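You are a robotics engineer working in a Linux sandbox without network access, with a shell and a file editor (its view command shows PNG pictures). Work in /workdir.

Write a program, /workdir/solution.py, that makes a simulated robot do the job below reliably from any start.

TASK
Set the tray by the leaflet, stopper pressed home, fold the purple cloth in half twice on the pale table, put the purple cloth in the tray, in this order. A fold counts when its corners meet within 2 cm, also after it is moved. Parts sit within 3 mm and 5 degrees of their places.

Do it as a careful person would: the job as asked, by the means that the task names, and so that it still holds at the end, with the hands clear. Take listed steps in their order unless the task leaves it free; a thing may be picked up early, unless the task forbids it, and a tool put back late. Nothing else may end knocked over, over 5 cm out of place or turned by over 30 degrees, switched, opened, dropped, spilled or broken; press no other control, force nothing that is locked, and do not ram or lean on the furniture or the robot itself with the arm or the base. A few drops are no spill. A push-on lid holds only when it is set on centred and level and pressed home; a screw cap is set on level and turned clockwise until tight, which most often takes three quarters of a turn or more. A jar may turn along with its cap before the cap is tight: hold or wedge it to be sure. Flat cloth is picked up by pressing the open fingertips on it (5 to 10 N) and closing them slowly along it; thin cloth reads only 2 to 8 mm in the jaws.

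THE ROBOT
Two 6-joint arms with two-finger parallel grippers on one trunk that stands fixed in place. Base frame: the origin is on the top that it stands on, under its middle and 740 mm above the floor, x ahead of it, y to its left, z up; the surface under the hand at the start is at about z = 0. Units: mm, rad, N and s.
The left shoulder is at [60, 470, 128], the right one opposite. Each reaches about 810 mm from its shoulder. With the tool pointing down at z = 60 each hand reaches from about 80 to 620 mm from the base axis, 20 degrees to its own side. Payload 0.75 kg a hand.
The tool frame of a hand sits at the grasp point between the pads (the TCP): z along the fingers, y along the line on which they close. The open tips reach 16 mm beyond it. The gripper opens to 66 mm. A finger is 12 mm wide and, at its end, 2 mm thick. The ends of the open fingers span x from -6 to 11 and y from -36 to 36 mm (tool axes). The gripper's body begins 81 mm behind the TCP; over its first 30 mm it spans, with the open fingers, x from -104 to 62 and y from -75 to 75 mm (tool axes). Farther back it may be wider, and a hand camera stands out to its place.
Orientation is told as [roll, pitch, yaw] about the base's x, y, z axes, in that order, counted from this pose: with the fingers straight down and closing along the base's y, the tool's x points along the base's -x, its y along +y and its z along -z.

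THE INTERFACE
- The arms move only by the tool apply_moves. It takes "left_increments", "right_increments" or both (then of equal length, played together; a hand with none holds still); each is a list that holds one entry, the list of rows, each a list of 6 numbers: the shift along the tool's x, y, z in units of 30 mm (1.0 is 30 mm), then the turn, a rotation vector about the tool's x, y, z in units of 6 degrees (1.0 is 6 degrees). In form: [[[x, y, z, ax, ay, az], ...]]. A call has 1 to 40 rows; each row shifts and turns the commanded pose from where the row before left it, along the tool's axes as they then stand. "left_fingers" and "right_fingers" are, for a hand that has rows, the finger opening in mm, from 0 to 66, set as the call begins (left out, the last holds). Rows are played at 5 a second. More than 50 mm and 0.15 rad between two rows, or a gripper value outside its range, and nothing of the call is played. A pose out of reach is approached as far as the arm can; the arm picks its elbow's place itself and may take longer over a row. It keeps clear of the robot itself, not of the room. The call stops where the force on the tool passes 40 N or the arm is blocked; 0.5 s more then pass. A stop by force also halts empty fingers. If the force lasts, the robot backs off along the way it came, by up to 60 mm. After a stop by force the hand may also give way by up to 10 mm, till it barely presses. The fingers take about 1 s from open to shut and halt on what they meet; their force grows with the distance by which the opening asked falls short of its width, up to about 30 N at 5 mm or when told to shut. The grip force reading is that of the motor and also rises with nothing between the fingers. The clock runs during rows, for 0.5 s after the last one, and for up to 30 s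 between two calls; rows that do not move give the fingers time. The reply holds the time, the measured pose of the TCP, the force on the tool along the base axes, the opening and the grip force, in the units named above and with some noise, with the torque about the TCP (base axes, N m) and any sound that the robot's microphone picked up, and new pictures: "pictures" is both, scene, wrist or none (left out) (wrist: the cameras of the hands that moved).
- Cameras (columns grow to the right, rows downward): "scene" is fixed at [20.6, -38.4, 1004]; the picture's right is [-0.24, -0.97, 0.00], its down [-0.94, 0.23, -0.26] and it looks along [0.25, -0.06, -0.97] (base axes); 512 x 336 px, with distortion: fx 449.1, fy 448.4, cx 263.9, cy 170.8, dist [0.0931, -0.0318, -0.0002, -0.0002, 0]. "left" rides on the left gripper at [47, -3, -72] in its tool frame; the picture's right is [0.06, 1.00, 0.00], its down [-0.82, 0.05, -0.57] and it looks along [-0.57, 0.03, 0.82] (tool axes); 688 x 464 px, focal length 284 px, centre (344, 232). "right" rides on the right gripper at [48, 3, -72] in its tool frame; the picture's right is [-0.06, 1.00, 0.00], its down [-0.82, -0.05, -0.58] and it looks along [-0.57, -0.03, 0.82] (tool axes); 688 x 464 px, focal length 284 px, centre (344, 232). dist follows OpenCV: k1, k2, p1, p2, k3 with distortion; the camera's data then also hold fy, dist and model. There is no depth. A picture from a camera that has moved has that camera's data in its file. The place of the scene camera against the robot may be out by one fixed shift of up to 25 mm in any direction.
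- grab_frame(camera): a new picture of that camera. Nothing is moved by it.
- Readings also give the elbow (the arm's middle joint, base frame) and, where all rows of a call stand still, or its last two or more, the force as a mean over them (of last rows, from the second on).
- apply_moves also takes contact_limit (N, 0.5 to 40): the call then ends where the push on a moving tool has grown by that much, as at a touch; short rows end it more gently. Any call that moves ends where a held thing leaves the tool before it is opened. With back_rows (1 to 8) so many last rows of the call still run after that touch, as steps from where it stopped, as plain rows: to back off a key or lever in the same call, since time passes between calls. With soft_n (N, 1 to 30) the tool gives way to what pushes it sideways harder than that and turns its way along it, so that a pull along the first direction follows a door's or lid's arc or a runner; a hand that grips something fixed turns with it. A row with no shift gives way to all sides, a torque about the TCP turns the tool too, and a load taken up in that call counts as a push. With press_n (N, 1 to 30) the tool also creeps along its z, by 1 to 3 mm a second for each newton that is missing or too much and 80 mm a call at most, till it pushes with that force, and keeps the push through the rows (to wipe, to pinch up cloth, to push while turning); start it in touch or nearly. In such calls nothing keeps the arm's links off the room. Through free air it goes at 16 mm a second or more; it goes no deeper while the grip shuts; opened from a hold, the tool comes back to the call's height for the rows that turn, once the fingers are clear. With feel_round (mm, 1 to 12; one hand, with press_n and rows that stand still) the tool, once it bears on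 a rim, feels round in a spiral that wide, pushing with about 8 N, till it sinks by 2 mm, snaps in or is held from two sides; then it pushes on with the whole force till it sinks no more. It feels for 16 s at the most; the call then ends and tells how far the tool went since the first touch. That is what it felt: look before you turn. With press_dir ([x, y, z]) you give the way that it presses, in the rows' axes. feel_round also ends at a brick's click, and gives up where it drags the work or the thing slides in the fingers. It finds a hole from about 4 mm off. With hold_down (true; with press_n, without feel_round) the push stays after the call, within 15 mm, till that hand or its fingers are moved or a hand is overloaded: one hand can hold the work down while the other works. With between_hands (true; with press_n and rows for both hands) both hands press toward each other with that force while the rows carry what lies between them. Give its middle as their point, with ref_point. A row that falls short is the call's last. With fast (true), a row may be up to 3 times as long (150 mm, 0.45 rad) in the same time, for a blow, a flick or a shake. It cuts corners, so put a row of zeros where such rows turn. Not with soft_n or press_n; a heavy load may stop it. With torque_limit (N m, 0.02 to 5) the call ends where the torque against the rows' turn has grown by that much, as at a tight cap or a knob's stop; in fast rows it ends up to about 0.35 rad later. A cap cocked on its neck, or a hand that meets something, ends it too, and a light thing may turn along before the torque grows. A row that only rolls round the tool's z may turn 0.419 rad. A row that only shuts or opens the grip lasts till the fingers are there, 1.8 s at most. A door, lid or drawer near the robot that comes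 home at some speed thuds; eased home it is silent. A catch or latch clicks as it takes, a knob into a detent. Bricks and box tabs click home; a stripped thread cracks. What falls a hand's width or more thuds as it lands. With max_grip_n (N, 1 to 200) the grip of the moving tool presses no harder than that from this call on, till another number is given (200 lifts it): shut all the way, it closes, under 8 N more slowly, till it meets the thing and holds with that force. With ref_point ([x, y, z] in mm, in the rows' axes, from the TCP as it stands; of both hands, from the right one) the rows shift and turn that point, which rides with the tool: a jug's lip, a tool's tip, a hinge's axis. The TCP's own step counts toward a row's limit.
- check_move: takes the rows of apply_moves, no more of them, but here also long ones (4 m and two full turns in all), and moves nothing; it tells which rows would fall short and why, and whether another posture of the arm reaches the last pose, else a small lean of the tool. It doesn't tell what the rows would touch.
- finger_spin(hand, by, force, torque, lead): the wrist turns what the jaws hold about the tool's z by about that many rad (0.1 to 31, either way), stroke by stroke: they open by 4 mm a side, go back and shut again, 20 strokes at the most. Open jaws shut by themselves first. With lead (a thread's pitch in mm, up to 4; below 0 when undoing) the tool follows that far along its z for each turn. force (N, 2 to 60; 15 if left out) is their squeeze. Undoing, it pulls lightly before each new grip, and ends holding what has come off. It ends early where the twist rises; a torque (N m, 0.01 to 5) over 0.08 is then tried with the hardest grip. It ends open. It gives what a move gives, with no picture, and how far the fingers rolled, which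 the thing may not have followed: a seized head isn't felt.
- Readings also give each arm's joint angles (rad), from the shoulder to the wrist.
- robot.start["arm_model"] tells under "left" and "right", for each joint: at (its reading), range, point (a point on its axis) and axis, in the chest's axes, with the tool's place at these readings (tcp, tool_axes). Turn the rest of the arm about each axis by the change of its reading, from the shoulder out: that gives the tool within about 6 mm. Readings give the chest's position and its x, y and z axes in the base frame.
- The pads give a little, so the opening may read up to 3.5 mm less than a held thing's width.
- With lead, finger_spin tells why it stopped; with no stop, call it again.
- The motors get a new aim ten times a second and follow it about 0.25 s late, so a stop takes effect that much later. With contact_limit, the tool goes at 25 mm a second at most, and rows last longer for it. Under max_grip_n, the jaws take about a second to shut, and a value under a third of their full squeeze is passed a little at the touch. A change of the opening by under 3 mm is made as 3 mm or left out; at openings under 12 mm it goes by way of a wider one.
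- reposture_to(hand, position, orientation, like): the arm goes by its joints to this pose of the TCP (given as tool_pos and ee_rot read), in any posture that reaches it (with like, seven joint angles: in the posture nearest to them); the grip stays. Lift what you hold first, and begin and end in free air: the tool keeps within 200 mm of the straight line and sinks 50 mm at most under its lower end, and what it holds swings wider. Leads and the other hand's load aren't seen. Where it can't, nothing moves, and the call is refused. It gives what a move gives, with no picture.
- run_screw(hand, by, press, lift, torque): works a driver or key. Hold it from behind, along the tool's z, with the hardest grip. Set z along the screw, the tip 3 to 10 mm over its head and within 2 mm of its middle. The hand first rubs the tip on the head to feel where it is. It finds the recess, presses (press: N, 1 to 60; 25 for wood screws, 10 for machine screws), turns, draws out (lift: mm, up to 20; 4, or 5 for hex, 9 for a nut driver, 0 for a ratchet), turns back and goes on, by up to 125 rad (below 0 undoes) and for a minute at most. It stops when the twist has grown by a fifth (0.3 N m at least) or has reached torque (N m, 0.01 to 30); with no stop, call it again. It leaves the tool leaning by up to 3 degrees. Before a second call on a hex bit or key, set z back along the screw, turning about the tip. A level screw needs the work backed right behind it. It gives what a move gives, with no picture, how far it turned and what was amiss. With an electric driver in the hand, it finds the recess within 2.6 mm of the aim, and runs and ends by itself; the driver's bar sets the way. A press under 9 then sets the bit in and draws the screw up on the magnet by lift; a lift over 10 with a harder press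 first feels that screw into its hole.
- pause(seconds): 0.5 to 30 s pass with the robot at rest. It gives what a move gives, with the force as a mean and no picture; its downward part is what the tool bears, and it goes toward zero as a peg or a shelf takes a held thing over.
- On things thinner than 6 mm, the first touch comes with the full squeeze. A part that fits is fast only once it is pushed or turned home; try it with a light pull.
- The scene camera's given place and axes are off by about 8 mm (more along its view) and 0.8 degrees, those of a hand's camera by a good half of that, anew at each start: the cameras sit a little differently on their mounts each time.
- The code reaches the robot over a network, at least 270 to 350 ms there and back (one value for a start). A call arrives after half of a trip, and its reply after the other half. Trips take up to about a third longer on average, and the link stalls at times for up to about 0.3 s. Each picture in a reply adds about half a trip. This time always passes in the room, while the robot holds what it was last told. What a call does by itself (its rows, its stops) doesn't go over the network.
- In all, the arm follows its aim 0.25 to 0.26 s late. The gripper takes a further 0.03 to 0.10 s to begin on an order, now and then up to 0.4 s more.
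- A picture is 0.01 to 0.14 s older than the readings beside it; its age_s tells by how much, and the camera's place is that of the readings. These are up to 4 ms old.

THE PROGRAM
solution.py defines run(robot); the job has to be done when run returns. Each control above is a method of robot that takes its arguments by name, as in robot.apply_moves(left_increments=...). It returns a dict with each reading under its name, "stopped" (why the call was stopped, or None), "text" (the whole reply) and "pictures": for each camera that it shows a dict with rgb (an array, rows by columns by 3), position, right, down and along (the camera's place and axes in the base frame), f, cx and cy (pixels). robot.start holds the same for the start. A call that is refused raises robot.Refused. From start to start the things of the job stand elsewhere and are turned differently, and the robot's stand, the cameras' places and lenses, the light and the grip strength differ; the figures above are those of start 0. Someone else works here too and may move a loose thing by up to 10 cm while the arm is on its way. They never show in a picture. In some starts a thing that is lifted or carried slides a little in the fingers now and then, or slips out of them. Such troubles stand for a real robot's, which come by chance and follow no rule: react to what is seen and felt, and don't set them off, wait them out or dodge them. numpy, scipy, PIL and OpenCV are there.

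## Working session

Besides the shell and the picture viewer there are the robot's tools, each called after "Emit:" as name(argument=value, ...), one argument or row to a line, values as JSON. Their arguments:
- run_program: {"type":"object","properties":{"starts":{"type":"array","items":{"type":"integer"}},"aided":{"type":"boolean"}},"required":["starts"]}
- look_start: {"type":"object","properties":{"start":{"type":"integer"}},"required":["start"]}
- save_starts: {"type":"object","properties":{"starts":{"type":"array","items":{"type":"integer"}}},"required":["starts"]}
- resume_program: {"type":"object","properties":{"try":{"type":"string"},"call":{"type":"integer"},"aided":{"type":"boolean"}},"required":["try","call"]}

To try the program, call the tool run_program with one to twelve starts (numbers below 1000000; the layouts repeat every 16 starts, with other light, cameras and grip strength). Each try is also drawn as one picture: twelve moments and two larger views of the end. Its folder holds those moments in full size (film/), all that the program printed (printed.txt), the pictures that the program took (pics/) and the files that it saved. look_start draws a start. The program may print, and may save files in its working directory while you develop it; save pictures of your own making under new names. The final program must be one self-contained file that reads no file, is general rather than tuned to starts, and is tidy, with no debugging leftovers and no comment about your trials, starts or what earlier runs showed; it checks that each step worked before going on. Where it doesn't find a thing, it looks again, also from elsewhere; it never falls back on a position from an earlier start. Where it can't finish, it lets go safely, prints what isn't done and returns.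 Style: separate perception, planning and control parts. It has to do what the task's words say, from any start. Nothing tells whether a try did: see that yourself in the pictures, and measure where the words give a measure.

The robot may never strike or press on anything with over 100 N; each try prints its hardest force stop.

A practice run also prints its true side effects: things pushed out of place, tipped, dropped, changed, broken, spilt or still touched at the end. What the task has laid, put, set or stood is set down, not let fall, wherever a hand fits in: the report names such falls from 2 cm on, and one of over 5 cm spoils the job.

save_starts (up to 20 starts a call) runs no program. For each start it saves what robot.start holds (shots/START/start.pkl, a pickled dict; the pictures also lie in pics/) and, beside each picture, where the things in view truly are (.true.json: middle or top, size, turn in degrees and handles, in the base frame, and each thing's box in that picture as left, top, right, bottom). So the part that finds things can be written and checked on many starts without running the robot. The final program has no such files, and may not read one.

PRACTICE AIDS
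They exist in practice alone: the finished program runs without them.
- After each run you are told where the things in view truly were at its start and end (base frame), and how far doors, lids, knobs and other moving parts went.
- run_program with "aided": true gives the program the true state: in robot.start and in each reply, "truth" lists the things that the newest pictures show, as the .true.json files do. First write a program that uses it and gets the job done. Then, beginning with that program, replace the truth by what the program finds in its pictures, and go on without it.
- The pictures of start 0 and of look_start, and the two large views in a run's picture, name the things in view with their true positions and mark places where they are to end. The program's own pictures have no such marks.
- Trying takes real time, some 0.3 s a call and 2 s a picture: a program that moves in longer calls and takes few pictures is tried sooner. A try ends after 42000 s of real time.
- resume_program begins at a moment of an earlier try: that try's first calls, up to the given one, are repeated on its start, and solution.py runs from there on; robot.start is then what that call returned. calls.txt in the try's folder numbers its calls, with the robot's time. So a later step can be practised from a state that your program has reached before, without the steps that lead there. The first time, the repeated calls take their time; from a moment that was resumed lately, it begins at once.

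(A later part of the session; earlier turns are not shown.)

```bash
cd /workdir; ls -lt --time-style=full-iso /tmp | head -30; sed -n 279,302p src/75_cloth_work.py; cat src/85_dev.py src/86_common.py src/90_main.py dev/wrap.py
```

```text
total 108
drwx------ 3 agent agent  4096 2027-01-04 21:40:26.406323801 +0000 bash_jobs.1000
drwxrwx--x 2   643   643  4096 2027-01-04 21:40:26.406323801 +0000 bash_tool_96f1f62a-0631-404c-b8a1-cdc06f67f0cf
drwxr-xr-x 3   643   643  4096 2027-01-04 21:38:19.008416137 +0000 line_io_timeout_responses
drwxr-xr-x 2 agent agent  4096 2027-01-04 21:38:16.244416036 +0000 src_088
drwxr-xr-x 2 agent agent  4096 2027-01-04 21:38:16.240416036 +0000 src_087
drwxr-xr-x 2 agent agent  4096 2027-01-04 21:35:31.080409999 +0000 src_082
drwxr-xr-x 2 agent agent  4096 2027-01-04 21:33:45.328406134 +0000 src_bak_059
-rw-r--r-- 1 agent agent  4029 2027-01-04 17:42:20.682510972 +0000 log.txt
-rw-r--r-- 1 agent agent   786 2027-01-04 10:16:56.672231150 +0000 p5.py
-rw-r--r-- 1 agent agent  1433 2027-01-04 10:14:15.025376980 +0000 p4.py
-rw-r--r-- 1 agent agent  2895 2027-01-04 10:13:38.684293678 +0000 p3.py
-rw-r--r-- 1 agent agent  1464 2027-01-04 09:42:00.737295395 +0000 p2.py
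-rw-r--r-- 1 agent agent   274 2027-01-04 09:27:19.037258206 +0000 t.py
-rw-r--r-- 1 agent agent   517 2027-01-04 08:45:23.777152117 +0000 dry.txt
-rw-r--r-- 1 agent agent   693 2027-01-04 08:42:23.612357174 +0000 p1.py
-rw-r--r-- 1 agent agent   475 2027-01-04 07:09:31.752909506 +0000 b.txt
-rw-r--r-- 1 agent agent   675 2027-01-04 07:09:30.544909455 +0000 a.txt
-rw-r--r-- 1 agent agent   283 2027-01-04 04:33:56.940043199 +0000 d.py
-rw-r--r-- 1 agent agent  1053 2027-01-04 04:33:51.608515554 +0000 o2.txt
-rw-r--r-- 1 agent agent 11548 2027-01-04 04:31:47.075442593 +0000 e1.py
-rw-r--r-- 1 agent agent   605 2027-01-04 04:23:45.580489993 +0000 e.py
-rw-r--r-- 1 agent agent   775 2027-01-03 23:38:12.923767366 +0000 g.py
-rw-r--r-- 1 agent agent  4293 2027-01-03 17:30:41.049037943 +0000 m.py
-rw-r--r-- 1 agent agent   476 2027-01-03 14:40:42.369313998 +0000 a.py
        self.carry({name: [at((x, lane), 260)] for name, lane in lanes.items()}, bodies, 25, 4,
                   lean=crowding(width))
        self.carry({name: laying_path(np.array([start, lanes[name]]), np.array([end, lanes[name]]), 210, height)
                    for name, height in ((hand, 20), (other, 42))}, bodies, lean=crowding(width))
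        self.release([hand], False)
        stand = np.array([x - 70 * ahead, y + side * max(15, 170 - width / 2)])
        top = self.close_view(hand, stand, -side * (np.pi / 2 - 0.97 * ahead), 200)
        return top, top.tip((-ahead, 0))

    def open_out(self, hand, top, tip):
        """From a line, takes the two ends of a crease along the stripes and lays the cloth open by it.

        If the second end does not show, the cloth is taken by a new tip; the hand on it is returned.
        """
        other, corner = OTHER[hand], top.corner(tip)
        way = 0.0 if top.is_striped_along(corner.hem(0.0)[1], tip, 80) else np.pi
        first = corner_grip(top, tip, way)
        self.take(other, first)
        self.holds[other].body = corner.hem(way)[1]
        top, tip = self.lay_diagonal(hand, np.cos(way))
        second = corner_grip(top, tip, SIDE[hand] * np.pi / 2)
        reach = dist(top.corner(tip).point, self.arms[other].tips[:2])
        show_top(top, "Tpair", [second.xy]); say("pair", reach, "sm"[int(way > 1)] + "ht"[first.at_tip] + "ht"[second.at_tip] + "x="[int(top.is_striped_along(second.body, tip, 80))] * (not second.at_tip), cl())  #D
        if second.at_tip or not (215 < reach < 315 and top.is_striped_along(second.body, tip, 80)):
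import pickle, os, time, sys
DEV = dict(until=2400, again=0, n=0, views=[], log=[])
def keep(view, tag=""):
    DEV["n"] += 1
    name = f"d{DEV['n']:03d}_{tag}_{view.hand}"
    cv2.imwrite(name + ".png", view.rgb[:, :, ::-1])
    d = {k: getattr(view, k) for k in ("hand", "f", "centre", "q", "opening", "cast")}; d["camera"] = (view.camera.p, view.camera.R); d["tool"] = (view.tool.p, view.tool.R)
    d["name"] = name; d["truth"] = DEV.get("truth"); d["clock"] = DEV.get("clock")
    DEV["views"].append(d)
    pickle.dump(DEV["views"], open("views.pkl", "wb"))
    return view
class Spy:
    def __init__(s, robot): s.r = robot; s.start = robot.start; s.Refused = robot.Refused; s.note(robot.start); s.n = 0
    def note(s, r):
        if r.get("truth"): DEV["truth"] = {**(DEV.get("truth") or {}), **{t["name"]: t for t in r["truth"]}}
        if "clock" in r: DEV["clock"] = r["clock"]
    def __getattr__(s, k):
        f = getattr(s.r, k)
        def g(*a, **kw):
            r = f(*a, **kw); s.note(r); DEV["log"].append((k, kw, {a_: b for a_, b in r.items() if a_ not in ("pictures", "text")})); s.n += 1; DEV["calls"] = s.n
            if r.get("stopped") or "out of reach" in r["text"]: say("  [stop]", r.get("stopped"), [l for l in r["text"].split("\n") if "out of reach" in l])
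            for l in r["text"].split("\n"):
                if "sound" in l or "heard" in l: say("  [snd]", l)
            return r
        return g
np.set_printoptions(precision=1, suppress=True, linewidth=200)
def fmt(x):
    if isinstance(x, (tuple, list)): return "(" + " ".join(map(fmt, x)) + ")"
    if isinstance(x, (float, np.floating)): return f"{x:.3g}"
    if isinstance(x, np.ndarray): return "[" + " ".join(f"{v:.1f}" if abs(v) < 30 else f"{v:.0f}" for v in x.ravel()) + "]"
    return str(x)
def say(*a):
    open("log.txt", "a").write(f"{DEV.get('calls')} t={DEV.get('clock') or 0:.0f} " + " ".join(map(fmt, a)) + "\n")
    if DEV.get("echo"): print(" ".join(map(fmt, a)))


def dump(): pickle.dump(DEV["log"], open("log.pkl", "wb"))
def save_cal(rig, name): pickle.dump({h: (a.offsets, a.mount.p, a.mount.R, a.nominal_mount.p, a.nominal_mount.R) for h, a in rig.arms.items()}, open(name, "wb"))
def load_cal(rig, name):
    for h, (o, p, R, p0, R0) in pickle.load(open(name, "rb")).items(): rig.arms[h].offsets, rig.arms[h].mount = o, Pose(p, R)
def scene(rig, tag=""):
    DEV["n"] += 1
    cv2.imwrite(f"d{DEV['n']:03d}_{tag}_scene.png", rig.robot.grab_frame(camera="scene")["pictures"]["scene"]["rgb"][:, :, ::-1])
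def corners(): return np.array(DEV["truth"]["purple cloth"]["own_corners"])
def spread():
    t = (DEV.get("truth") or {}).get("purple cloth")
    if not t: return ""
    c = corners(); d = sorted(dist(c[i], c[j]) for i in range(4) for j in range(i))
    return "TRUE pairs %.0f %.0f max %.0f" % (d[0], d[1], d[-1])
def cl():
    t = (DEV.get("truth") or {}).get("purple cloth")
    return t and "cloth " + " ".join("(%d %d %d)" % tuple(c) for c in t['own_corners']) + f" open {t['lies_open']} top {t['top_z']:.0f}"


def resumed(robot, cal):
    real = robot.start
    robot.start = pickle.load(open("/workdir/shots/0/start.pkl", "rb"))
    rig = Rig(robot); load_cal(rig, f"/workdir/runs/{cal}/cal.pkl")
    rig.reply = real if "left_tool_pos" in real else robot.pause(seconds=0.5)
    for a in rig.arms.values(): a.read(rig.reply); a.rebase(None, None); a.goal = a.pose
    return rig
NAMES = {"flask": "teal flask", "stopper": "cork stopper", "bowl": "dipping bowl"}
def show(p):
    if p is None: return "None"
    t = (DEV.get("truth") or {}).get(NAMES.get(p.shape.name))
    return f"{p.shape.name} {fmt(p.centre)} tilt {np.degrees(p.tilt):.0f} sup {p.support:.2f}" + (f" | err {fmt(p.centre - t['centre'])} {t['tilt']}" if t else "")
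def room_state(crew):
    r = crew.room
    return dict(leaflet=(r.leaflet.foot, r.leaflet.slant), tray=(r.tray.size, r.tray.centre, r.tray.yaw), board=(r.board.size, r.board.centre, r.board.yaw), shirt=r.shirt.tree.data, parts={s.name: (p.centre, p.axis, p.support) for s, p in r.parts.items()})
def resumed_crew(robot, run):
    crew = Crew.__new__(Crew); crew.rig = resumed(robot, run); crew.arms = crew.rig.arms; d = pickle.load(open(f"/workdir/runs/{run}/room.pkl", "rb"))
    shirt = Heap.__new__(Heap); shirt.tree = cKDTree(d["shirt"])
    crew.room = Room(Leaflet(*d["leaflet"]), Slab(*d["tray"]), Slab(*d["board"]), shirt, None, {s: Part(s, *d["parts"][s.name]) for s in [*SEATS, *RINGS]})
    return crew
def show_top(top, tag="top", marks=(), box=(40, 560, -420, 330)):
    im = top.rgb[:, :, ::-1].copy()
    for p in (top.outline - top.CORNER).astype(int): im[p[0], p[1]] = (0, 255, 255)
    x0, x1, y0, y1 = box; y0 = max(y0, -520)
    im = np.ascontiguousarray(im[x0:x1, int(y0 - top.CORNER[1]):int(y1 - top.CORNER[1])][::-1, ::-1])
    px = lambda c: (int(y1 - 1 - c[1]), int(x1 - 1 - c[0]))
    if DEV.get("truth") and "purple cloth" in DEV["truth"]:
        for k, c in enumerate(corners()):
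            cv2.circle(im, px(c), 2, (0, 255, 0), -1); cv2.putText(im, f"{k}", px(c + [3, -3, 0]), 0, .45, (0, 255, 0), 1)
    for m in marks: cv2.drawMarker(im, px(m), (0, 0, 255), cv2.MARKER_TILTED_CROSS, 8)
    for x in range(100, 600, 100): cv2.putText(im, str(x), (0, x1 - x + 4), 0, .35, (0, 255, 255), 1)
    for y in range(-400, 400, 100): cv2.putText(im, str(y), (y1 - y - 12, 10), 0, .35, (0, 255, 255), 1)
    DEV["n"] += 1; cv2.imwrite(f"d{DEV['n']:03d}_{tag}.png", im)

def true_tip(corner):
    if not (DEV.get("truth") or {}).get("purple cloth"): return ""
    c = corners(); t = c[np.argmin(np.linalg.norm(c[:, :2] - corner.point, axis=1))]
    return np.array([*((t[:2] - corner.point) @ along(corner.bisector + np.array([np.pi, np.pi / 2])).T), t[2]])
# =============================================================================
# The job
# =============================================================================

def do_job(crew, left_to_do):
    views = crew.calibrate()
    crew.map_room(views)
    tray, cloth = TrayWork(crew, views), ClothWork(crew)

    def check_tray():
        if not tray.confirm():
            tray.look_again()
            tray.set_tray(cloth.move_off)
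            crew.room.cloth = None

    tray.set_tray(cloth.move_off)
    check_tray()
    left_to_do.pop(0)
    say("TRAY SET", cloth.centre); pickle.dump(room_state(crew), open("room.pkl", "wb"))  #D
    cloth.do(check_tray)
    check_tray()
    left_to_do.pop(0)


def run(robot):
    robot = Spy(robot)  #D
    crew = Crew(robot)
    left_to_do = ["setting the tray", "folding the cloth and putting it in the tray"]
    try:
        do_job(crew, left_to_do)
    except (Unfinished, robot.Refused) as problem:
        print(f"Not done: {' and '.join(left_to_do)} ({problem}).")
    try:
        crew.put_everything_down()
        if crew.room and crew.room.shirt:
            crew.park(*HANDS)
    except (Unfinished, robot.Refused) as problem:
        print(f"The hands could not be parked ({problem}).")
    say("END", left_to_do, spread(), cl())  #D
_run = run
def run(robot):
    import traceback
    try: _run(robot)
    except Exception as e:
        open("trace.txt", "w").write(traceback.format_exc()); print("EXC", repr(e), [f.name + ":" + str(f.lineno) for f in traceback.extract_tb(e.__traceback__)][2:])
```

```bash
cd /workdir; cat src/30_cloth_seeing.py src/45_cloth_planning.py
```

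```text
# =============================================================================
# Perception: the cloth
# =============================================================================

CLOTH = 290.0       # the cloth's side
FLAP = 48.0         # the strip that is doubled over while the cloth hangs open between the hands
EAR = 9.0           # a corner that falls short by more than this is curled
QUADRANTS = np.array([(1, 1), (-1, 1), (-1, -1), (1, -1)])


def grown(mask, radius):
    return ndimage.distance_transform_edt(~mask) <= radius if mask.any() else mask


def largest_patch(mask):
    labels, count = ndimage.label(mask)
    if not count:
        return mask
    return ndimage.binary_fill_holes(labels == np.argmax(np.bincount(labels.ravel())[1:]) + 1)


def cloth_pixels(view, dark_ground=False):
    """Masks of the purple cloth with its white stripes, and of bare wood."""
    red, blue, light = view.tints
    glare = grown(~grown(view.rgb[..., 1] < 250, 6), 6)
    sunlit = (view.rgb[..., 2] > 248) & (blue + view.cast[1] > 0.08) & (red > 0.04)
    clear = view.clear & ~glare
    purple = ndimage.binary_opening(((blue > 0.24) & (red > -0.12) & (light > 45) | sunlit) & clear,
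                                    iterations=2)
    cloth = grown(purple, 12) & (blue > 0.0) & (red > -0.15) & clear
    if dark_ground and purple.any():
        cloth &= light > np.where(purple, 0.4, 0.6) * np.median(light[purple])
    cloth = ndimage.binary_propagation(purple & cloth, mask=ndimage.binary_opening(cloth))
    wood = (blue < -0.04) & (red > 0.04) & (light > 50)
    return cloth, view.clear & ~cloth & (dark_ground | wood | glare)


def shirt_pixels(view):
    red, blue, light = view.tints
    yellow = ndimage.binary_opening((blue < -0.45) & (red < -0.55 * blue) & (light > 30), iterations=3)
    return grown(yellow, 8)


class Heap:
    """The space that a heap of cloth may take up: a mound over the footprint that the views show."""

    STEP = 8.0

    def __init__(self, views, masks, area, height, smoothing):
        xs, ys = np.arange(*area[:2], self.STEP), np.arange(*area[2:], self.STEP)
        spots = lattice(xs, ys)
        base = (vote(views, masks, at_level(spots, 3.0)) > 0.65).reshape(len(xs), len(ys))
        base = largest_patch(~grown(~grown(largest_patch(base), smoothing), smoothing))
        tops = np.minimum(10 + 1.3 * self.STEP * ndimage.distance_transform_edt(base), height) * base
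        self.base = spots[base.ravel()]
        self.tree = cKDTree(np.concatenate([at_level(spots[tops.ravel() > z], z)
                                            for z in np.arange(3.0, height, self.STEP)]))

    def distance(self, points):
        return np.minimum(self.tree.query(points, distance_upper_bound=150)[0], 150) - self.STEP / 2


@dataclass
class Corner:
    """The place where two hems meet at a right angle, or would if the tip were not curled."""
    point: np.ndarray
    bisector: float

    def hem(self, toward):
        """The headings along the hem that runs more toward a direction, and from it into the cloth."""
        side = np.sign(wrap(toward - self.bisector))
        return self.bisector + side * np.pi / 4, self.bisector - side * np.pi / 4


class TopView:
    """The cloth's outline on the table at one pixel per mm, carved from several views."""

    CORNER, SIZE = np.array([0.0, -520.0]), (600, 940)

    def __init__(self, views, level=1.5, dark_ground=False):
        grid = np.stack([*np.meshgrid(*map(np.arange, self.SIZE), indexing="ij")], -1) + self.CORNER
        grid = np.concatenate([grid, np.full(self.SIZE + (1,), level)], -1)
        cloth, bare = np.zeros(self.SIZE, np.float32), np.zeros(self.SIZE, np.float32)
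        self.rgb, sharpest = np.zeros(self.SIZE + (3,), np.uint8), np.zeros(self.SIZE)
        for view in views:
            pixels = view.project(grid).astype(np.float32)
            masks = np.dstack([*cloth_pixels(view, dark_ground), view.clear]).astype(np.float32)
            masks = cv2.remap(masks, pixels, None, cv2.INTER_LINEAR)
            weight = (view.camera.p[2] / np.sum((grid - view.camera.p) ** 2, -1) * 300) ** 2
            cloth += weight * masks[..., 0]
            bare += weight * masks[..., 1]
            better = weight * (masks[..., 2] > 0.99) > sharpest
            self.rgb[better] = cv2.remap(view.rgb, pixels, None, cv2.INTER_LINEAR)[better]
            sharpest[better] = weight[better]
        self.bare = bare > 0.6 * cloth + 1e-3
        self.cloth = largest_patch(ndimage.binary_opening((cloth > 0.01) & ~self.bare))
        self.depth = (ndimage.distance_transform_edt(self.cloth)
                      - ndimage.distance_transform_edt(~self.cloth))
        contours = cv2.findContours(self.cloth.astype(np.uint8), cv2.RETR_EXTERNAL,
                                    cv2.CHAIN_APPROX_NONE)[0]
        if not contours:
            raise Setback("the cloth cannot be seen")
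        self.outline = max(contours, key=len)[:, 0, ::-1] + self.CORNER

    def sample(self, image, points):
        return ndimage.map_coordinates(image, (np.asarray(points, float) - self.CORNER).T, order=1)

    def gap(self, point):
        """How far a point lies outside the cloth."""
        return -self.sample(self.depth, [point])[0]

    @cached_property
    def spots(self):
        return np.argwhere(self.cloth) + self.CORNER

    def agrees_with(self, earlier):
        """Whether the cloth still lies where an earlier view has shown it."""
        changed = self.bare & (earlier.depth > 7) | self.cloth & (earlier.depth < -25)
        say("changed", changed.sum())  #D
        return changed.sum() < 500

    def tip(self, direction, near=None, radius=45):
        """The outline's farthest point in a direction, if need be of those near a place."""
        points = self.outline
        if near is not None:
            points = points[np.linalg.norm(points - near, axis=1) < radius]
        if not len(points):
            raise Setback("the cloth is not where it should be")
        reach = points @ unit(direction)
        return points[reach > reach.max() - 1.0].mean(0)

    def far_tip(self, origin, toward):
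        """The tip that lies farthest from a place toward a heading; a clean corner is preferred."""
        tips = [self.tip(along(toward + swerve)) for swerve in (0.0, -0.5, 0.5)]
        return max(tips, key=lambda tip: dist(tip, origin) + 25 * self.is_corner(tip))

    def inward(self, point, radius=40):
        """The heading from a point of the outline into the cloth."""
        spots = self.spots - point
        return heading(spots[np.linalg.norm(spots, axis=1) < radius].mean(0))

    def is_corner(self, tip):
        """Whether the cloth fills a right angle at a tip, as a corner that is not curled does."""
        radii = np.linalg.norm(self.spots - tip, axis=1)
        angles = [np.sum((a <= radii) & (radii < b)) * 2 / (b * b - a * a) for a, b in ((12, 25), (25, 45))]
        say("angles", np.degrees(angles))  #D
        return all(80 < angle < 112 for angle in np.degrees(angles))

    def weave(self, point, radius):
        """The heading of the stripes round a point, to which all hems run parallel or square."""
        pale = ndimage.gaussian_filter(self.rgb[..., 1] / (self.rgb[..., 2] + 1.0), 1.5)
        spots = self.spots[np.linalg.norm(self.spots - point, axis=1) < radius]
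        spots = spots[self.sample(self.depth, spots) > 7]
        dx, dy = (self.sample(slope, spots) for slope in np.gradient(pale))
        return np.angle(-np.sum((dx + 1j * dy) ** 2)) / 2

    def is_striped_along(self, way, point, radius):
        return abs(wrap(self.weave(point, radius) - way, np.pi)) < np.pi / 4

    def corner(self, tip):
        """The corner at a tip of the outline."""
        inward = self.inward(tip, 60)
        bisector = inward + wrap(self.weave(tip, 80) + np.pi / 4 - inward, np.pi / 2)
        axes = along(bisector + np.array([np.pi / 4, -np.pi / 4]))
        points = self.outline[np.linalg.norm(self.outline - tip, axis=1) < 60]
        return Corner(np.percentile(points @ axes.T, 10, axis=0) @ axes, bisector)

    def edge(self, start, direction):
        """The last point of the cloth on a line from `start`."""
        line = start + np.arange(0, 260, 0.5)[:, None] * unit(direction)
        inside = np.flatnonzero(self.sample(self.depth, line) > 0.5)
        if not len(inside):
            raise Setback("the cloth is not where it should be")
        return line[inside[-1]]

    def pinch_spot(self, target, yaw, span, margin=5.0):
        """The place nearest to `target` where both open finger tips bear on cloth."""
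        offsets = lattice(np.arange(-70, 71), np.arange(-70, 71))
        spots = target + offsets[np.argsort(np.linalg.norm(offsets, axis=1))]
        for aside in (-1, 0, 1):
            foot = aside * (span / 2 + 1) * along(yaw + np.pi / 2)
            spots = spots[self.sample(self.depth, spots + foot) >= margin]
        if not len(spots):
            raise Setback("there is no place to pinch the cloth")
        return spots[0]

    def rectangle(self, size):
        """The rectangle of about a given size that runs along the most of the outline."""
        points = self.outline[::3]

        def score(rows, width):
            local = np.einsum("nmi,nji->nmj", points - rows[:, None, :2],
                              along(rows[:, 2:3] + np.array([0, np.pi / 2])))
            beyond = (np.abs(local) - rows[:, None, 3:] / 2).max(-1)
            return (np.exp(-(beyond / width) ** 2) - ramp(beyond, width, 4 * width)).mean(1)

        shifts = np.arange(-30, 31, 10)
        rows = lattice(*(c + shifts for c in self.spots.mean(0)), np.radians(np.arange(-45, 45, 5)), size[:1], size[1:])
        best = rows[np.argmax(score(rows, 10))]
        for width in (8, 4):
            best, support = climb(lambda rows: score(rows, width), best, [3, 3, 0.02, 4, 4], 4)
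        return Slab((*best[3:], 0), best[:2], best[2], support)

    def flaws(self, sheet):
        """How far the cloth falls short of a rectangle's corners, and misses points along its sides."""
        corners = np.array([sheet.point(*(sign * sheet.size[:2] / 2)) for sign in QUADRANTS])
        sides = np.linspace(corners, np.roll(corners, -1, 0), 21)[3:-3]
        return -self.sample(self.depth, corners), np.abs(self.sample(self.depth, sides.reshape(-1, 2))).reshape(-1, 4).T

    @cached_property
    def opened(self):
        """The cloth as a rectangle if it lies more or less open, with a flap at one side; else None."""
        sheet = self.rectangle(np.array([len(self.spots) / CLOTH, CLOTH]))
        c, (l, n, r, _) = self.flaws(sheet); say("opened", sheet.centre, np.array(sheet.size[:2]), np.degrees(sheet.yaw), sheet.support, c, l[3:].max(), n.max(), r[:-3].max())  #D
        return sheet if sheet.size[0] > 195 and abs(sheet.size[1] - CLOTH) < 18 and sheet.support > 0.4 else None

    def free_corners(self, laid):
        """By their side, the corners that trail when the open cloth is laid ahead (1) or back (-1)."""
        sheet = self.opened
        return {hand: Corner(sheet.point(-laid * sheet.size[0] / 2, side * sheet.size[1] / 2),
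                             sheet.yaw + np.arctan2(-side, laid)) for hand, side in SIDE.items()}

    def bluntness(self, laid):
        return max(self.gap(corner.point) for corner in self.free_corners(laid).values())

    def hems_are_straight(self, laid):
        """Whether the open cloth's hems are straight everywhere but at its flap."""
        one, free, other, _ = self.flaws(replace(self.opened, yaw=self.opened.yaw + np.pi * (laid < 0)))[1]
        return max(*one[3:], *free, *other[:-3]) < 7.5 and -9 < self.opened.size[1] - CLOTH < 12

    @cached_property
    def strip(self):
        """The cloth as a rectangle if it lies more or less folded once; else None."""
        size = np.array([CLOTH, CLOTH / 2])
        sheet = self.rectangle(size)
        return sheet if sheet.support > 0.5 and np.abs(sheet.size[:2] - size).max() < 28 else None

    def folded(self, folds, leniency):
        """The cloth as a rectangle, if it has the clean outline that so many folds give; else None.

        Layers that miss each other make a folded side too long, by half of what they miss.
        """
        halved = np.array([folds > 1, True])
        size = CLOTH / (1 + halved)
        sheet = self.rectangle(size)
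        (corners, sides), excess = self.flaws(sheet), sheet.size[:2] - size
        say("sheet", folds, sheet.centre, excess, np.degrees(sheet.yaw), sheet.support, corners, sides.max(1), spread())  #D
        clean = (corners.max() < 9 + 5 * leniency and sides.max() < 4.5 + 2.5 * leniency
                 and sheet.support > 0.85 - 0.15 * leniency)
        return sheet if clean and np.all((-9 < excess) & (excess < np.where(halved, 8 + 2 * leniency, 12))) else None


def corner_height(view, corner, outward):
    """How high the cloth stands at a corner, by how much of the table it hides from a low camera."""
    beyond, aside = along(outward + np.array([0, np.pi / 2])) @ (TopView([view], 0.0).outline - corner).T
    hidden = np.max(beyond[np.abs(aside) < 30], initial=0.0)
    return hidden * view.camera.p[2] / (dist(view.camera.p[:2], corner) + hidden)


def standing_tip(views, corner):
    """The tip of a corner that is curled upward, from views across the cloth; None if it is not."""
    outward, cameras = -along(corner.bisector), np.array([view.camera.p for view in views])
    shadows = np.array([at(TopView([view], 0.0).tip(outward, corner.point, 60), 0) for view in views])
    tip = nearest_to_rays(cameras, unit(shadows - cameras), np.zeros(len(views), int), 1)[0]
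    beyond, aside = (tip[:2] - corner.point) @ np.array([outward, along(corner.bisector + np.pi / 2)]).T
    say("TIP", np.array([beyond, aside, tip[2]]), true_tip(corner))  #D
    return tip if 10.5 < tip[2] < 35 and beyond + tip[2] > -7 and abs(aside) < 11 else None
# =============================================================================
# Planning: the cloth
# =============================================================================

TILT = 0.7          # how far the hands lean when they lay four layers, which a sharp bend would shift
TIP_INSET = 34.0    # of a pinch from the tip that it is to lift
SLOPE = 0.35        # of the ridge that rises behind a lifted pinch
NEAREST = 80.0      # how close the tips of two hands that lean apart can come
SCOOPS = [(19, 0.25), (21, 0.35), (18, 0.15), (22, 0.3)]    # depth and roll of the tries to take the packet


def work_centre(room):
    """The middle of the free stretch of table on which the cloth is spread."""
    centres = lattice([min(275.0, room.leaflet.foot - 195)], np.arange(-140.0, 80.0, 5.0))
    points = at_level(centres[:, None] + lattice(*[np.linspace(-0.5, 0.5, 7) * CLOTH] * 2), 5)
    gaps = np.minimum(room.tray.distance(points), room.board.distance(points) + 10).min(1)
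    return centres[np.argmax(np.minimum(gaps, 45) - 0.1 * np.abs(centres[:, 1]))]


def leaning(room, arm, point, axes):
    """The tool pose with the tips at a point, swung from `axes` no more than reach and room ask."""
    best, best_gap, bearing = None, -np.inf, arm.bearing(point)
    for lean in np.arange(0.0, 1.5, 0.05):
        for toward in (bearing, bearing + np.pi, heading(-point), 0.0)[:4 if 0 < lean < 0.7 else 1]:
            pose = tips_at(point, turn(lean * at(along(toward - np.pi / 2), 0)) @ axes)
            if arm.margin(pose) > 0.11:
                gap = room.clearance(pose.apply(HAND_BODY)).min()
                if gap > 20:
                    return pose
                if gap > best_gap + 2:
                    best, best_gap = pose, gap
    if best_gap < 3:
        raise Setback(f"the {arm.name} hand cannot reach {np.round(point)}")
    return best


def pinch_pose(room, arm, xy, line, prefer=None, roll=0.0):
    """The pose for a pinch at xy with the tool's x along a line, of the two ways round the better.

    Returns it with its yaw.
    """
    prefer = arm.bearing(xy) if prefer is None else prefer
    nearest = prefer + wrap(line - prefer, np.pi)
    level = max(room.level(xy + aside * along(line + np.pi / 2)) for aside in (-22, 0, 22))
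    for yaw in (nearest, nearest - np.pi * np.sign(nearest - arm.bearing(xy))):
        for lean in np.arange(0.0, 0.9, 0.05):
            toward = yaw + np.pi * (np.cos(yaw - arm.bearing(xy)) < 0)
            pose = tips_at(at(xy, level), turn(roll * at(along(line), 0)) @ hand_axes(yaw, lean, toward))
            if (min(arm.margin(pose), arm.margin(pose.shifted(70 * UP))) > 0.1
                    and room.clearance(pose.apply(HAND_BODY)).min() > 10):
                return pose, yaw
    raise Setback(f"the {arm.name} hand cannot pinch at {np.round(xy)}")


def finger_room(room, xy, line, span):
    """The room round both open tips of a pinch: on the table, on the board or in the compartment."""
    feet = xy + np.outer((-0.5, 0, 0.5), span * along(line + np.pi / 2))
    return np.maximum(room.clearance(at_level(feet, 18), board=False), -room.compartment.aside(feet)).min()


@dataclass
class Grip:
    """A place at which the cloth is to be pinched, and the heading from there into it."""
    xy: np.ndarray
    body: float
    at_tip: bool = True

    @property
    def spot(self):
        return self.xy + TIP_INSET * self.at_tip * along(self.body)


def grip_merit(room, arm, grip):
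    """Rates how well a hand gets at a grip: 0 is ideal, None is not possible."""
    gap = finger_room(room, grip.spot, grip.body, 44)
    if gap < 12 + 8 * grip.at_tip:
        return None
    try:
        pose = pinch_pose(room, arm, grip.spot, grip.body)[0]
    except Setback:
        return None
    return min(gap - 30, 0) / 20 - angle_between(pose.R[:, 2], -UP)


def first_grips(room, arms, top):
    """Hands and grips by which cloth in any state can be lifted, the tip that sticks out most first."""
    middle, depths = work_centre(room), top.sample(top.depth, top.spots)
    tips = [top.tip(along(angle)) for angle in np.radians(np.arange(0, 360, 15))]
    tips = [tip for k, tip in enumerate(tips) if k == 0 or dist(tip, tips[k - 1]) > 12]
    heart, inner = top.spots[np.argmax(depths)], top.spots[depths > min(22, 0.8 * depths.max())]
    grips = [(np.linalg.norm((tip - heart) / (28, 20)), Grip(tip, top.inward(tip, 60))) for tip in tips]
    grips += [(-dist(spot, middle) / 300, Grip(spot, room.tray.yaw + quarter * np.pi / 2, False))
              for spot in inner[::len(inner) // 40 + 1] for quarter in (0, 1)]
    choices = [(worth, "left" if grip.xy[1] > middle[1] else "right", grip) for worth, grip in grips]
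    merits = [grip_merit(room, arms[hand], grip) for _, hand, grip in choices]
    order = sorted((-choices[k][0] - merit, k) for k, merit in enumerate(merits) if merit is not None)
    return [choices[k][1:] for _, k in order]


def corner_grip(top, tip, toward):
    """The grip for a flap's crease on one hem of a corner; the tip itself if that hem is not straight."""
    corner = top.corner(tip)
    way, inward = corner.hem(toward)
    line = corner.point + (FLAP + np.arange(-20, 21, 4))[:, None] * along(way)
    say("hem", top.sample(top.depth, line), top.sample(top.depth, [corner.point]))  #D
    if np.abs(top.sample(top.depth, line)).max() > 8:
        return Grip(tip, top.inward(tip, 60))
    return Grip(corner.point + FLAP * along(way), inward, False)


def crowding(width):
    """How far two hands that face each other have to lean back, to work so close together."""
    return 0.4 * (width < 240)


def laying_path(start, end, length, height, brush=45):
    """Points for laying down what hangs `length` below the tips, from `start` to `end`.

    The hem is brushed along the table first, so that it trails and does not curl under.
    """
    way = end - start
    first = min(1 - (length - brush - height + 12) / np.linalg.norm(way), 0.5)
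    shares = [0, *np.linspace(first, 1, 6)]
    heights = [length + 8, *np.linspace(length - brush, height, 6)]
    return [at(start, length + 30)] + [at(start + share * way, z) for share, z in zip(shares, heights)]


def sweeping_path(start, end, length, height):
    """Like a laying path, but arched, so that a curled hem is dragged open from its first touch on."""
    drops = np.array([0, 0.06, 0.14, 0.24, 0.4, 0.6, 0.8, 1])
    return [at(start, length + 30)] + [at(end + (1 - drop) ** 2.6 * (start - end), length + drop * (height - length))
                                       for drop in drops]


def tilting(way, angle):
    """The turn that leans a hand toward the way in which it lays, so that its fingers trail."""
    return turn(angle * at(along(way + np.pi / 2), 0))


@dataclass
class Station:
    """A place on the way of a crease that both hands hold."""
    middle: np.ndarray
    across: float       # heading from the right hand to the left
    tilt: np.ndarray

    def tips(self, side, width):
        return self.middle + at(side * width / 2 * along(self.across), 0)


@dataclass
class Drape:
    """Both hands lift a crease by its ends, and lay what hangs from it down along a path."""
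    path: list
    across: float
    tilt: float = 0.0
    turning: tuple = (6, 12)    # the stations on the way up between which the crease is turned

    @property
    def way(self):
        return heading((self.path[-1] - self.path[0])[:2])

    def stations(self, middle, across):
        """The stations on the way up from where the crease lies, and those on the way down."""
        lays = self.path[1:] + [self.path[-1] + at(18 * along(self.way), -2)]
        summit = at(middle, self.path[0][2] + 15)
        lifts = [*np.linspace(at(middle, 70), summit, 6, endpoint=False), *np.linspace(summit, self.path[0], 7)]
        headings = across + ramp(np.arange(len(lifts)), *self.turning) * wrap(self.across - across)
        return ([Station(point, turned, np.eye(3)) for point, turned in zip(lifts, headings)],
                [Station(point, self.across, tilting(self.way, self.tilt * (k > 0)))
                 for k, point in enumerate(lays)])


def closed_side(room):
    """The side toward which the first fold is laid."""
    return "left" if work_centre(room)[1] > -25 else "right"


def plan_drape(room, folds, way):
    """How the cloth is laid that is to have so many folds.

    Open, it is laid ahead (way 1) or back (-1); with one fold, to one side; with two, ahead.
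    """
    centre, side = work_centre(room), SIDE[closed_side(room)]
    if folds == 0:
        start = np.array([85 if way > 0 else min(centre[0] + 190, room.leaflet.foot - 45), centre[1]])
        return Drape(sweeping_path(start, centre + (100 * way, 0), CLOTH - 42, 8), np.pi / 2, turning=(1, 6))
    if folds == 1:
        path = laying_path(centre - (0, 75 * side), centre + (0, 90 * side), CLOTH / 2 - 15, 8)
        return Drape(path, np.pi * (side < 0))
    return Drape(laying_path(centre - (150, 0), centre + (20, 0), CLOTH / 2 - 17, 12, 28), np.pi / 2, TILT)


def crease_ends(room, top, sheet, folds, laid):
    """Where the hands pinch the crease that gives so many folds; for none, that of a flap."""
    ahead = laid * ((FLAP, CLOTH / 2, sheet.size[0] / 2)[folds] - sheet.size[0] / 2)
    ends = {}
    for hand, side in SIDE.items():
        outward = along(sheet.yaw + side * np.pi / 2)
        inset = 10 if folds < 2 else 6 if hand == closed_side(room) else 23
        ends[hand] = top.edge(sheet.point(ahead, 0), outward) - inset * outward
    show_top(top, "Tends", list(ends.values()))  #D
    return ends


def crease_poses(room, arms, ends):
    """Poses for pinching both ends of a crease. Hands that are close together lean apart."""
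    poses = {}
    for hand, xy in ends.items():
        inward = heading(ends[OTHER[hand]] - xy)
        if dist(*ends.values()) > 235:
            poses[hand] = pinch_pose(room, arms[hand], xy, inward, inward)[0]
        else:
            twist = wrap(inward + np.pi - arms[hand].bearing(xy - (45, 0)))
            yaw = inward + np.pi - twist + np.clip(twist, -2.85, 2.85)
            poses[hand] = tips_at(at(xy, 0), hand_axes(yaw, 0.35, yaw + np.pi))
    return poses


def sloping(poses, high):
    """The poses at the ends of a crease when one end has been lifted, as though all were one piece."""
    top, foot = (poses[hand].apply(TIPS) for hand in (high, OTHER[high]))
    slope, lifted = tilting(heading(foot - top), SLOPE), top + dist(top, foot) * np.sin(SLOPE) * UP
    return {hand: Pose(lifted + slope @ (pose.p - top), slope @ pose.R) for hand, pose in poses.items()}


def check_room(room, pose, opening):
    if room.clearance(pose.apply(finger_points(opening))).min() < 1:
        say("NOTE", "no room")  #D
        raise Setback("there is no room for the fingers")


def stroking_poses(room, arm, corner, gap):
    """Poses by opening: one finger tip pins the cloth behind a turned-over corner, the other skims outward."""
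    outward, poses = corner.bisector + np.pi, {}
    pin = at(corner.point - max(gap + 40, 2 * gap + 18) * along(outward), 0)
    axes = pinch_pose(room, arm, pin[:2], outward + np.pi / 2)[0].R
    for opening in (16, 30, 42, 54, FULL_OPEN):
        slope = tilting(outward, -3 / opening)
        poses[opening] = tips_at(pin + slope @ at(opening / 2 * along(outward), 0), slope @ axes)
    check_room(room, poses[FULL_OPEN], FULL_OPEN)
    return poses


def bending_poses(room, arm, corner, tip):
    """Poses to take a standing corner by its faces, bend it back over the hanging cloth, and lay it down.

    A sharp bend sets in the cloth. It is undone only by bending well past flat.
    """
    outward = corner.bisector + np.pi
    foot = at(tip[:2] - np.clip(16 - tip[2], 0, 8) * along(outward), max(tip[2] - 11, 3))
    axes = pinch_pose(room, arm, foot[:2], outward + np.pi / 2)[0].R
    poses = [leaning(room, arm, foot + at(out * along(outward), up), tilting(outward, tilt) @ axes)
             for out, up, tilt in ((0, 0, 0), (-10, 25, 0.4), (-68, 80, 1.2), (-15, 35, 0.7), (2, 2, 0.55))]
    check_room(room, poses[0], 36)
    check_room(room, poses[-1], 12)
    return poses


def scoop_poses(axes, edge, outward, depth, roll):
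    """Poses by opening: one finger tip stays `depth` within an edge, the other sweeps in along the table."""
    pin, way = at(edge - depth * along(outward), -0.5), at(np.cos(roll) * along(outward), np.sin(roll))
    return {opening: tips_at(pin + opening / 2 * way, axes)
            for opening in (depth + 9, depth + 3, depth - 3, 6)}


def stowing_path(room, start, way):
    """Points for drawing the packet by its last fold over the rim, and the headings that it takes on."""
    box = room.compartment
    ends = [start, start + 70 * along(way), box.point(-220, 0), box.point(-24, 0)]
    shares = np.linspace(0, 1, 14)[1:, None]
    curve = sum(weight * shares ** k * (1 - shares) ** (3 - k) * end
                for k, (weight, end) in enumerate(zip((1, 3, 3, 1), ends)))
    path = [at(xy, min(25 + 15 * k, 65)) for k, xy in enumerate(curve)]
    path += [at(box.point(26, 0), 30), at(box.point(52, 0), TRAY_FLOOR + 7)]
    tail, ways = start - 75 * along(way), []
    for point in path:
        ways.append(heading(point[:2] - tail))
        tail = point[:2] - 75 * along(ways[-1])
    return path, np.array(ways)
```

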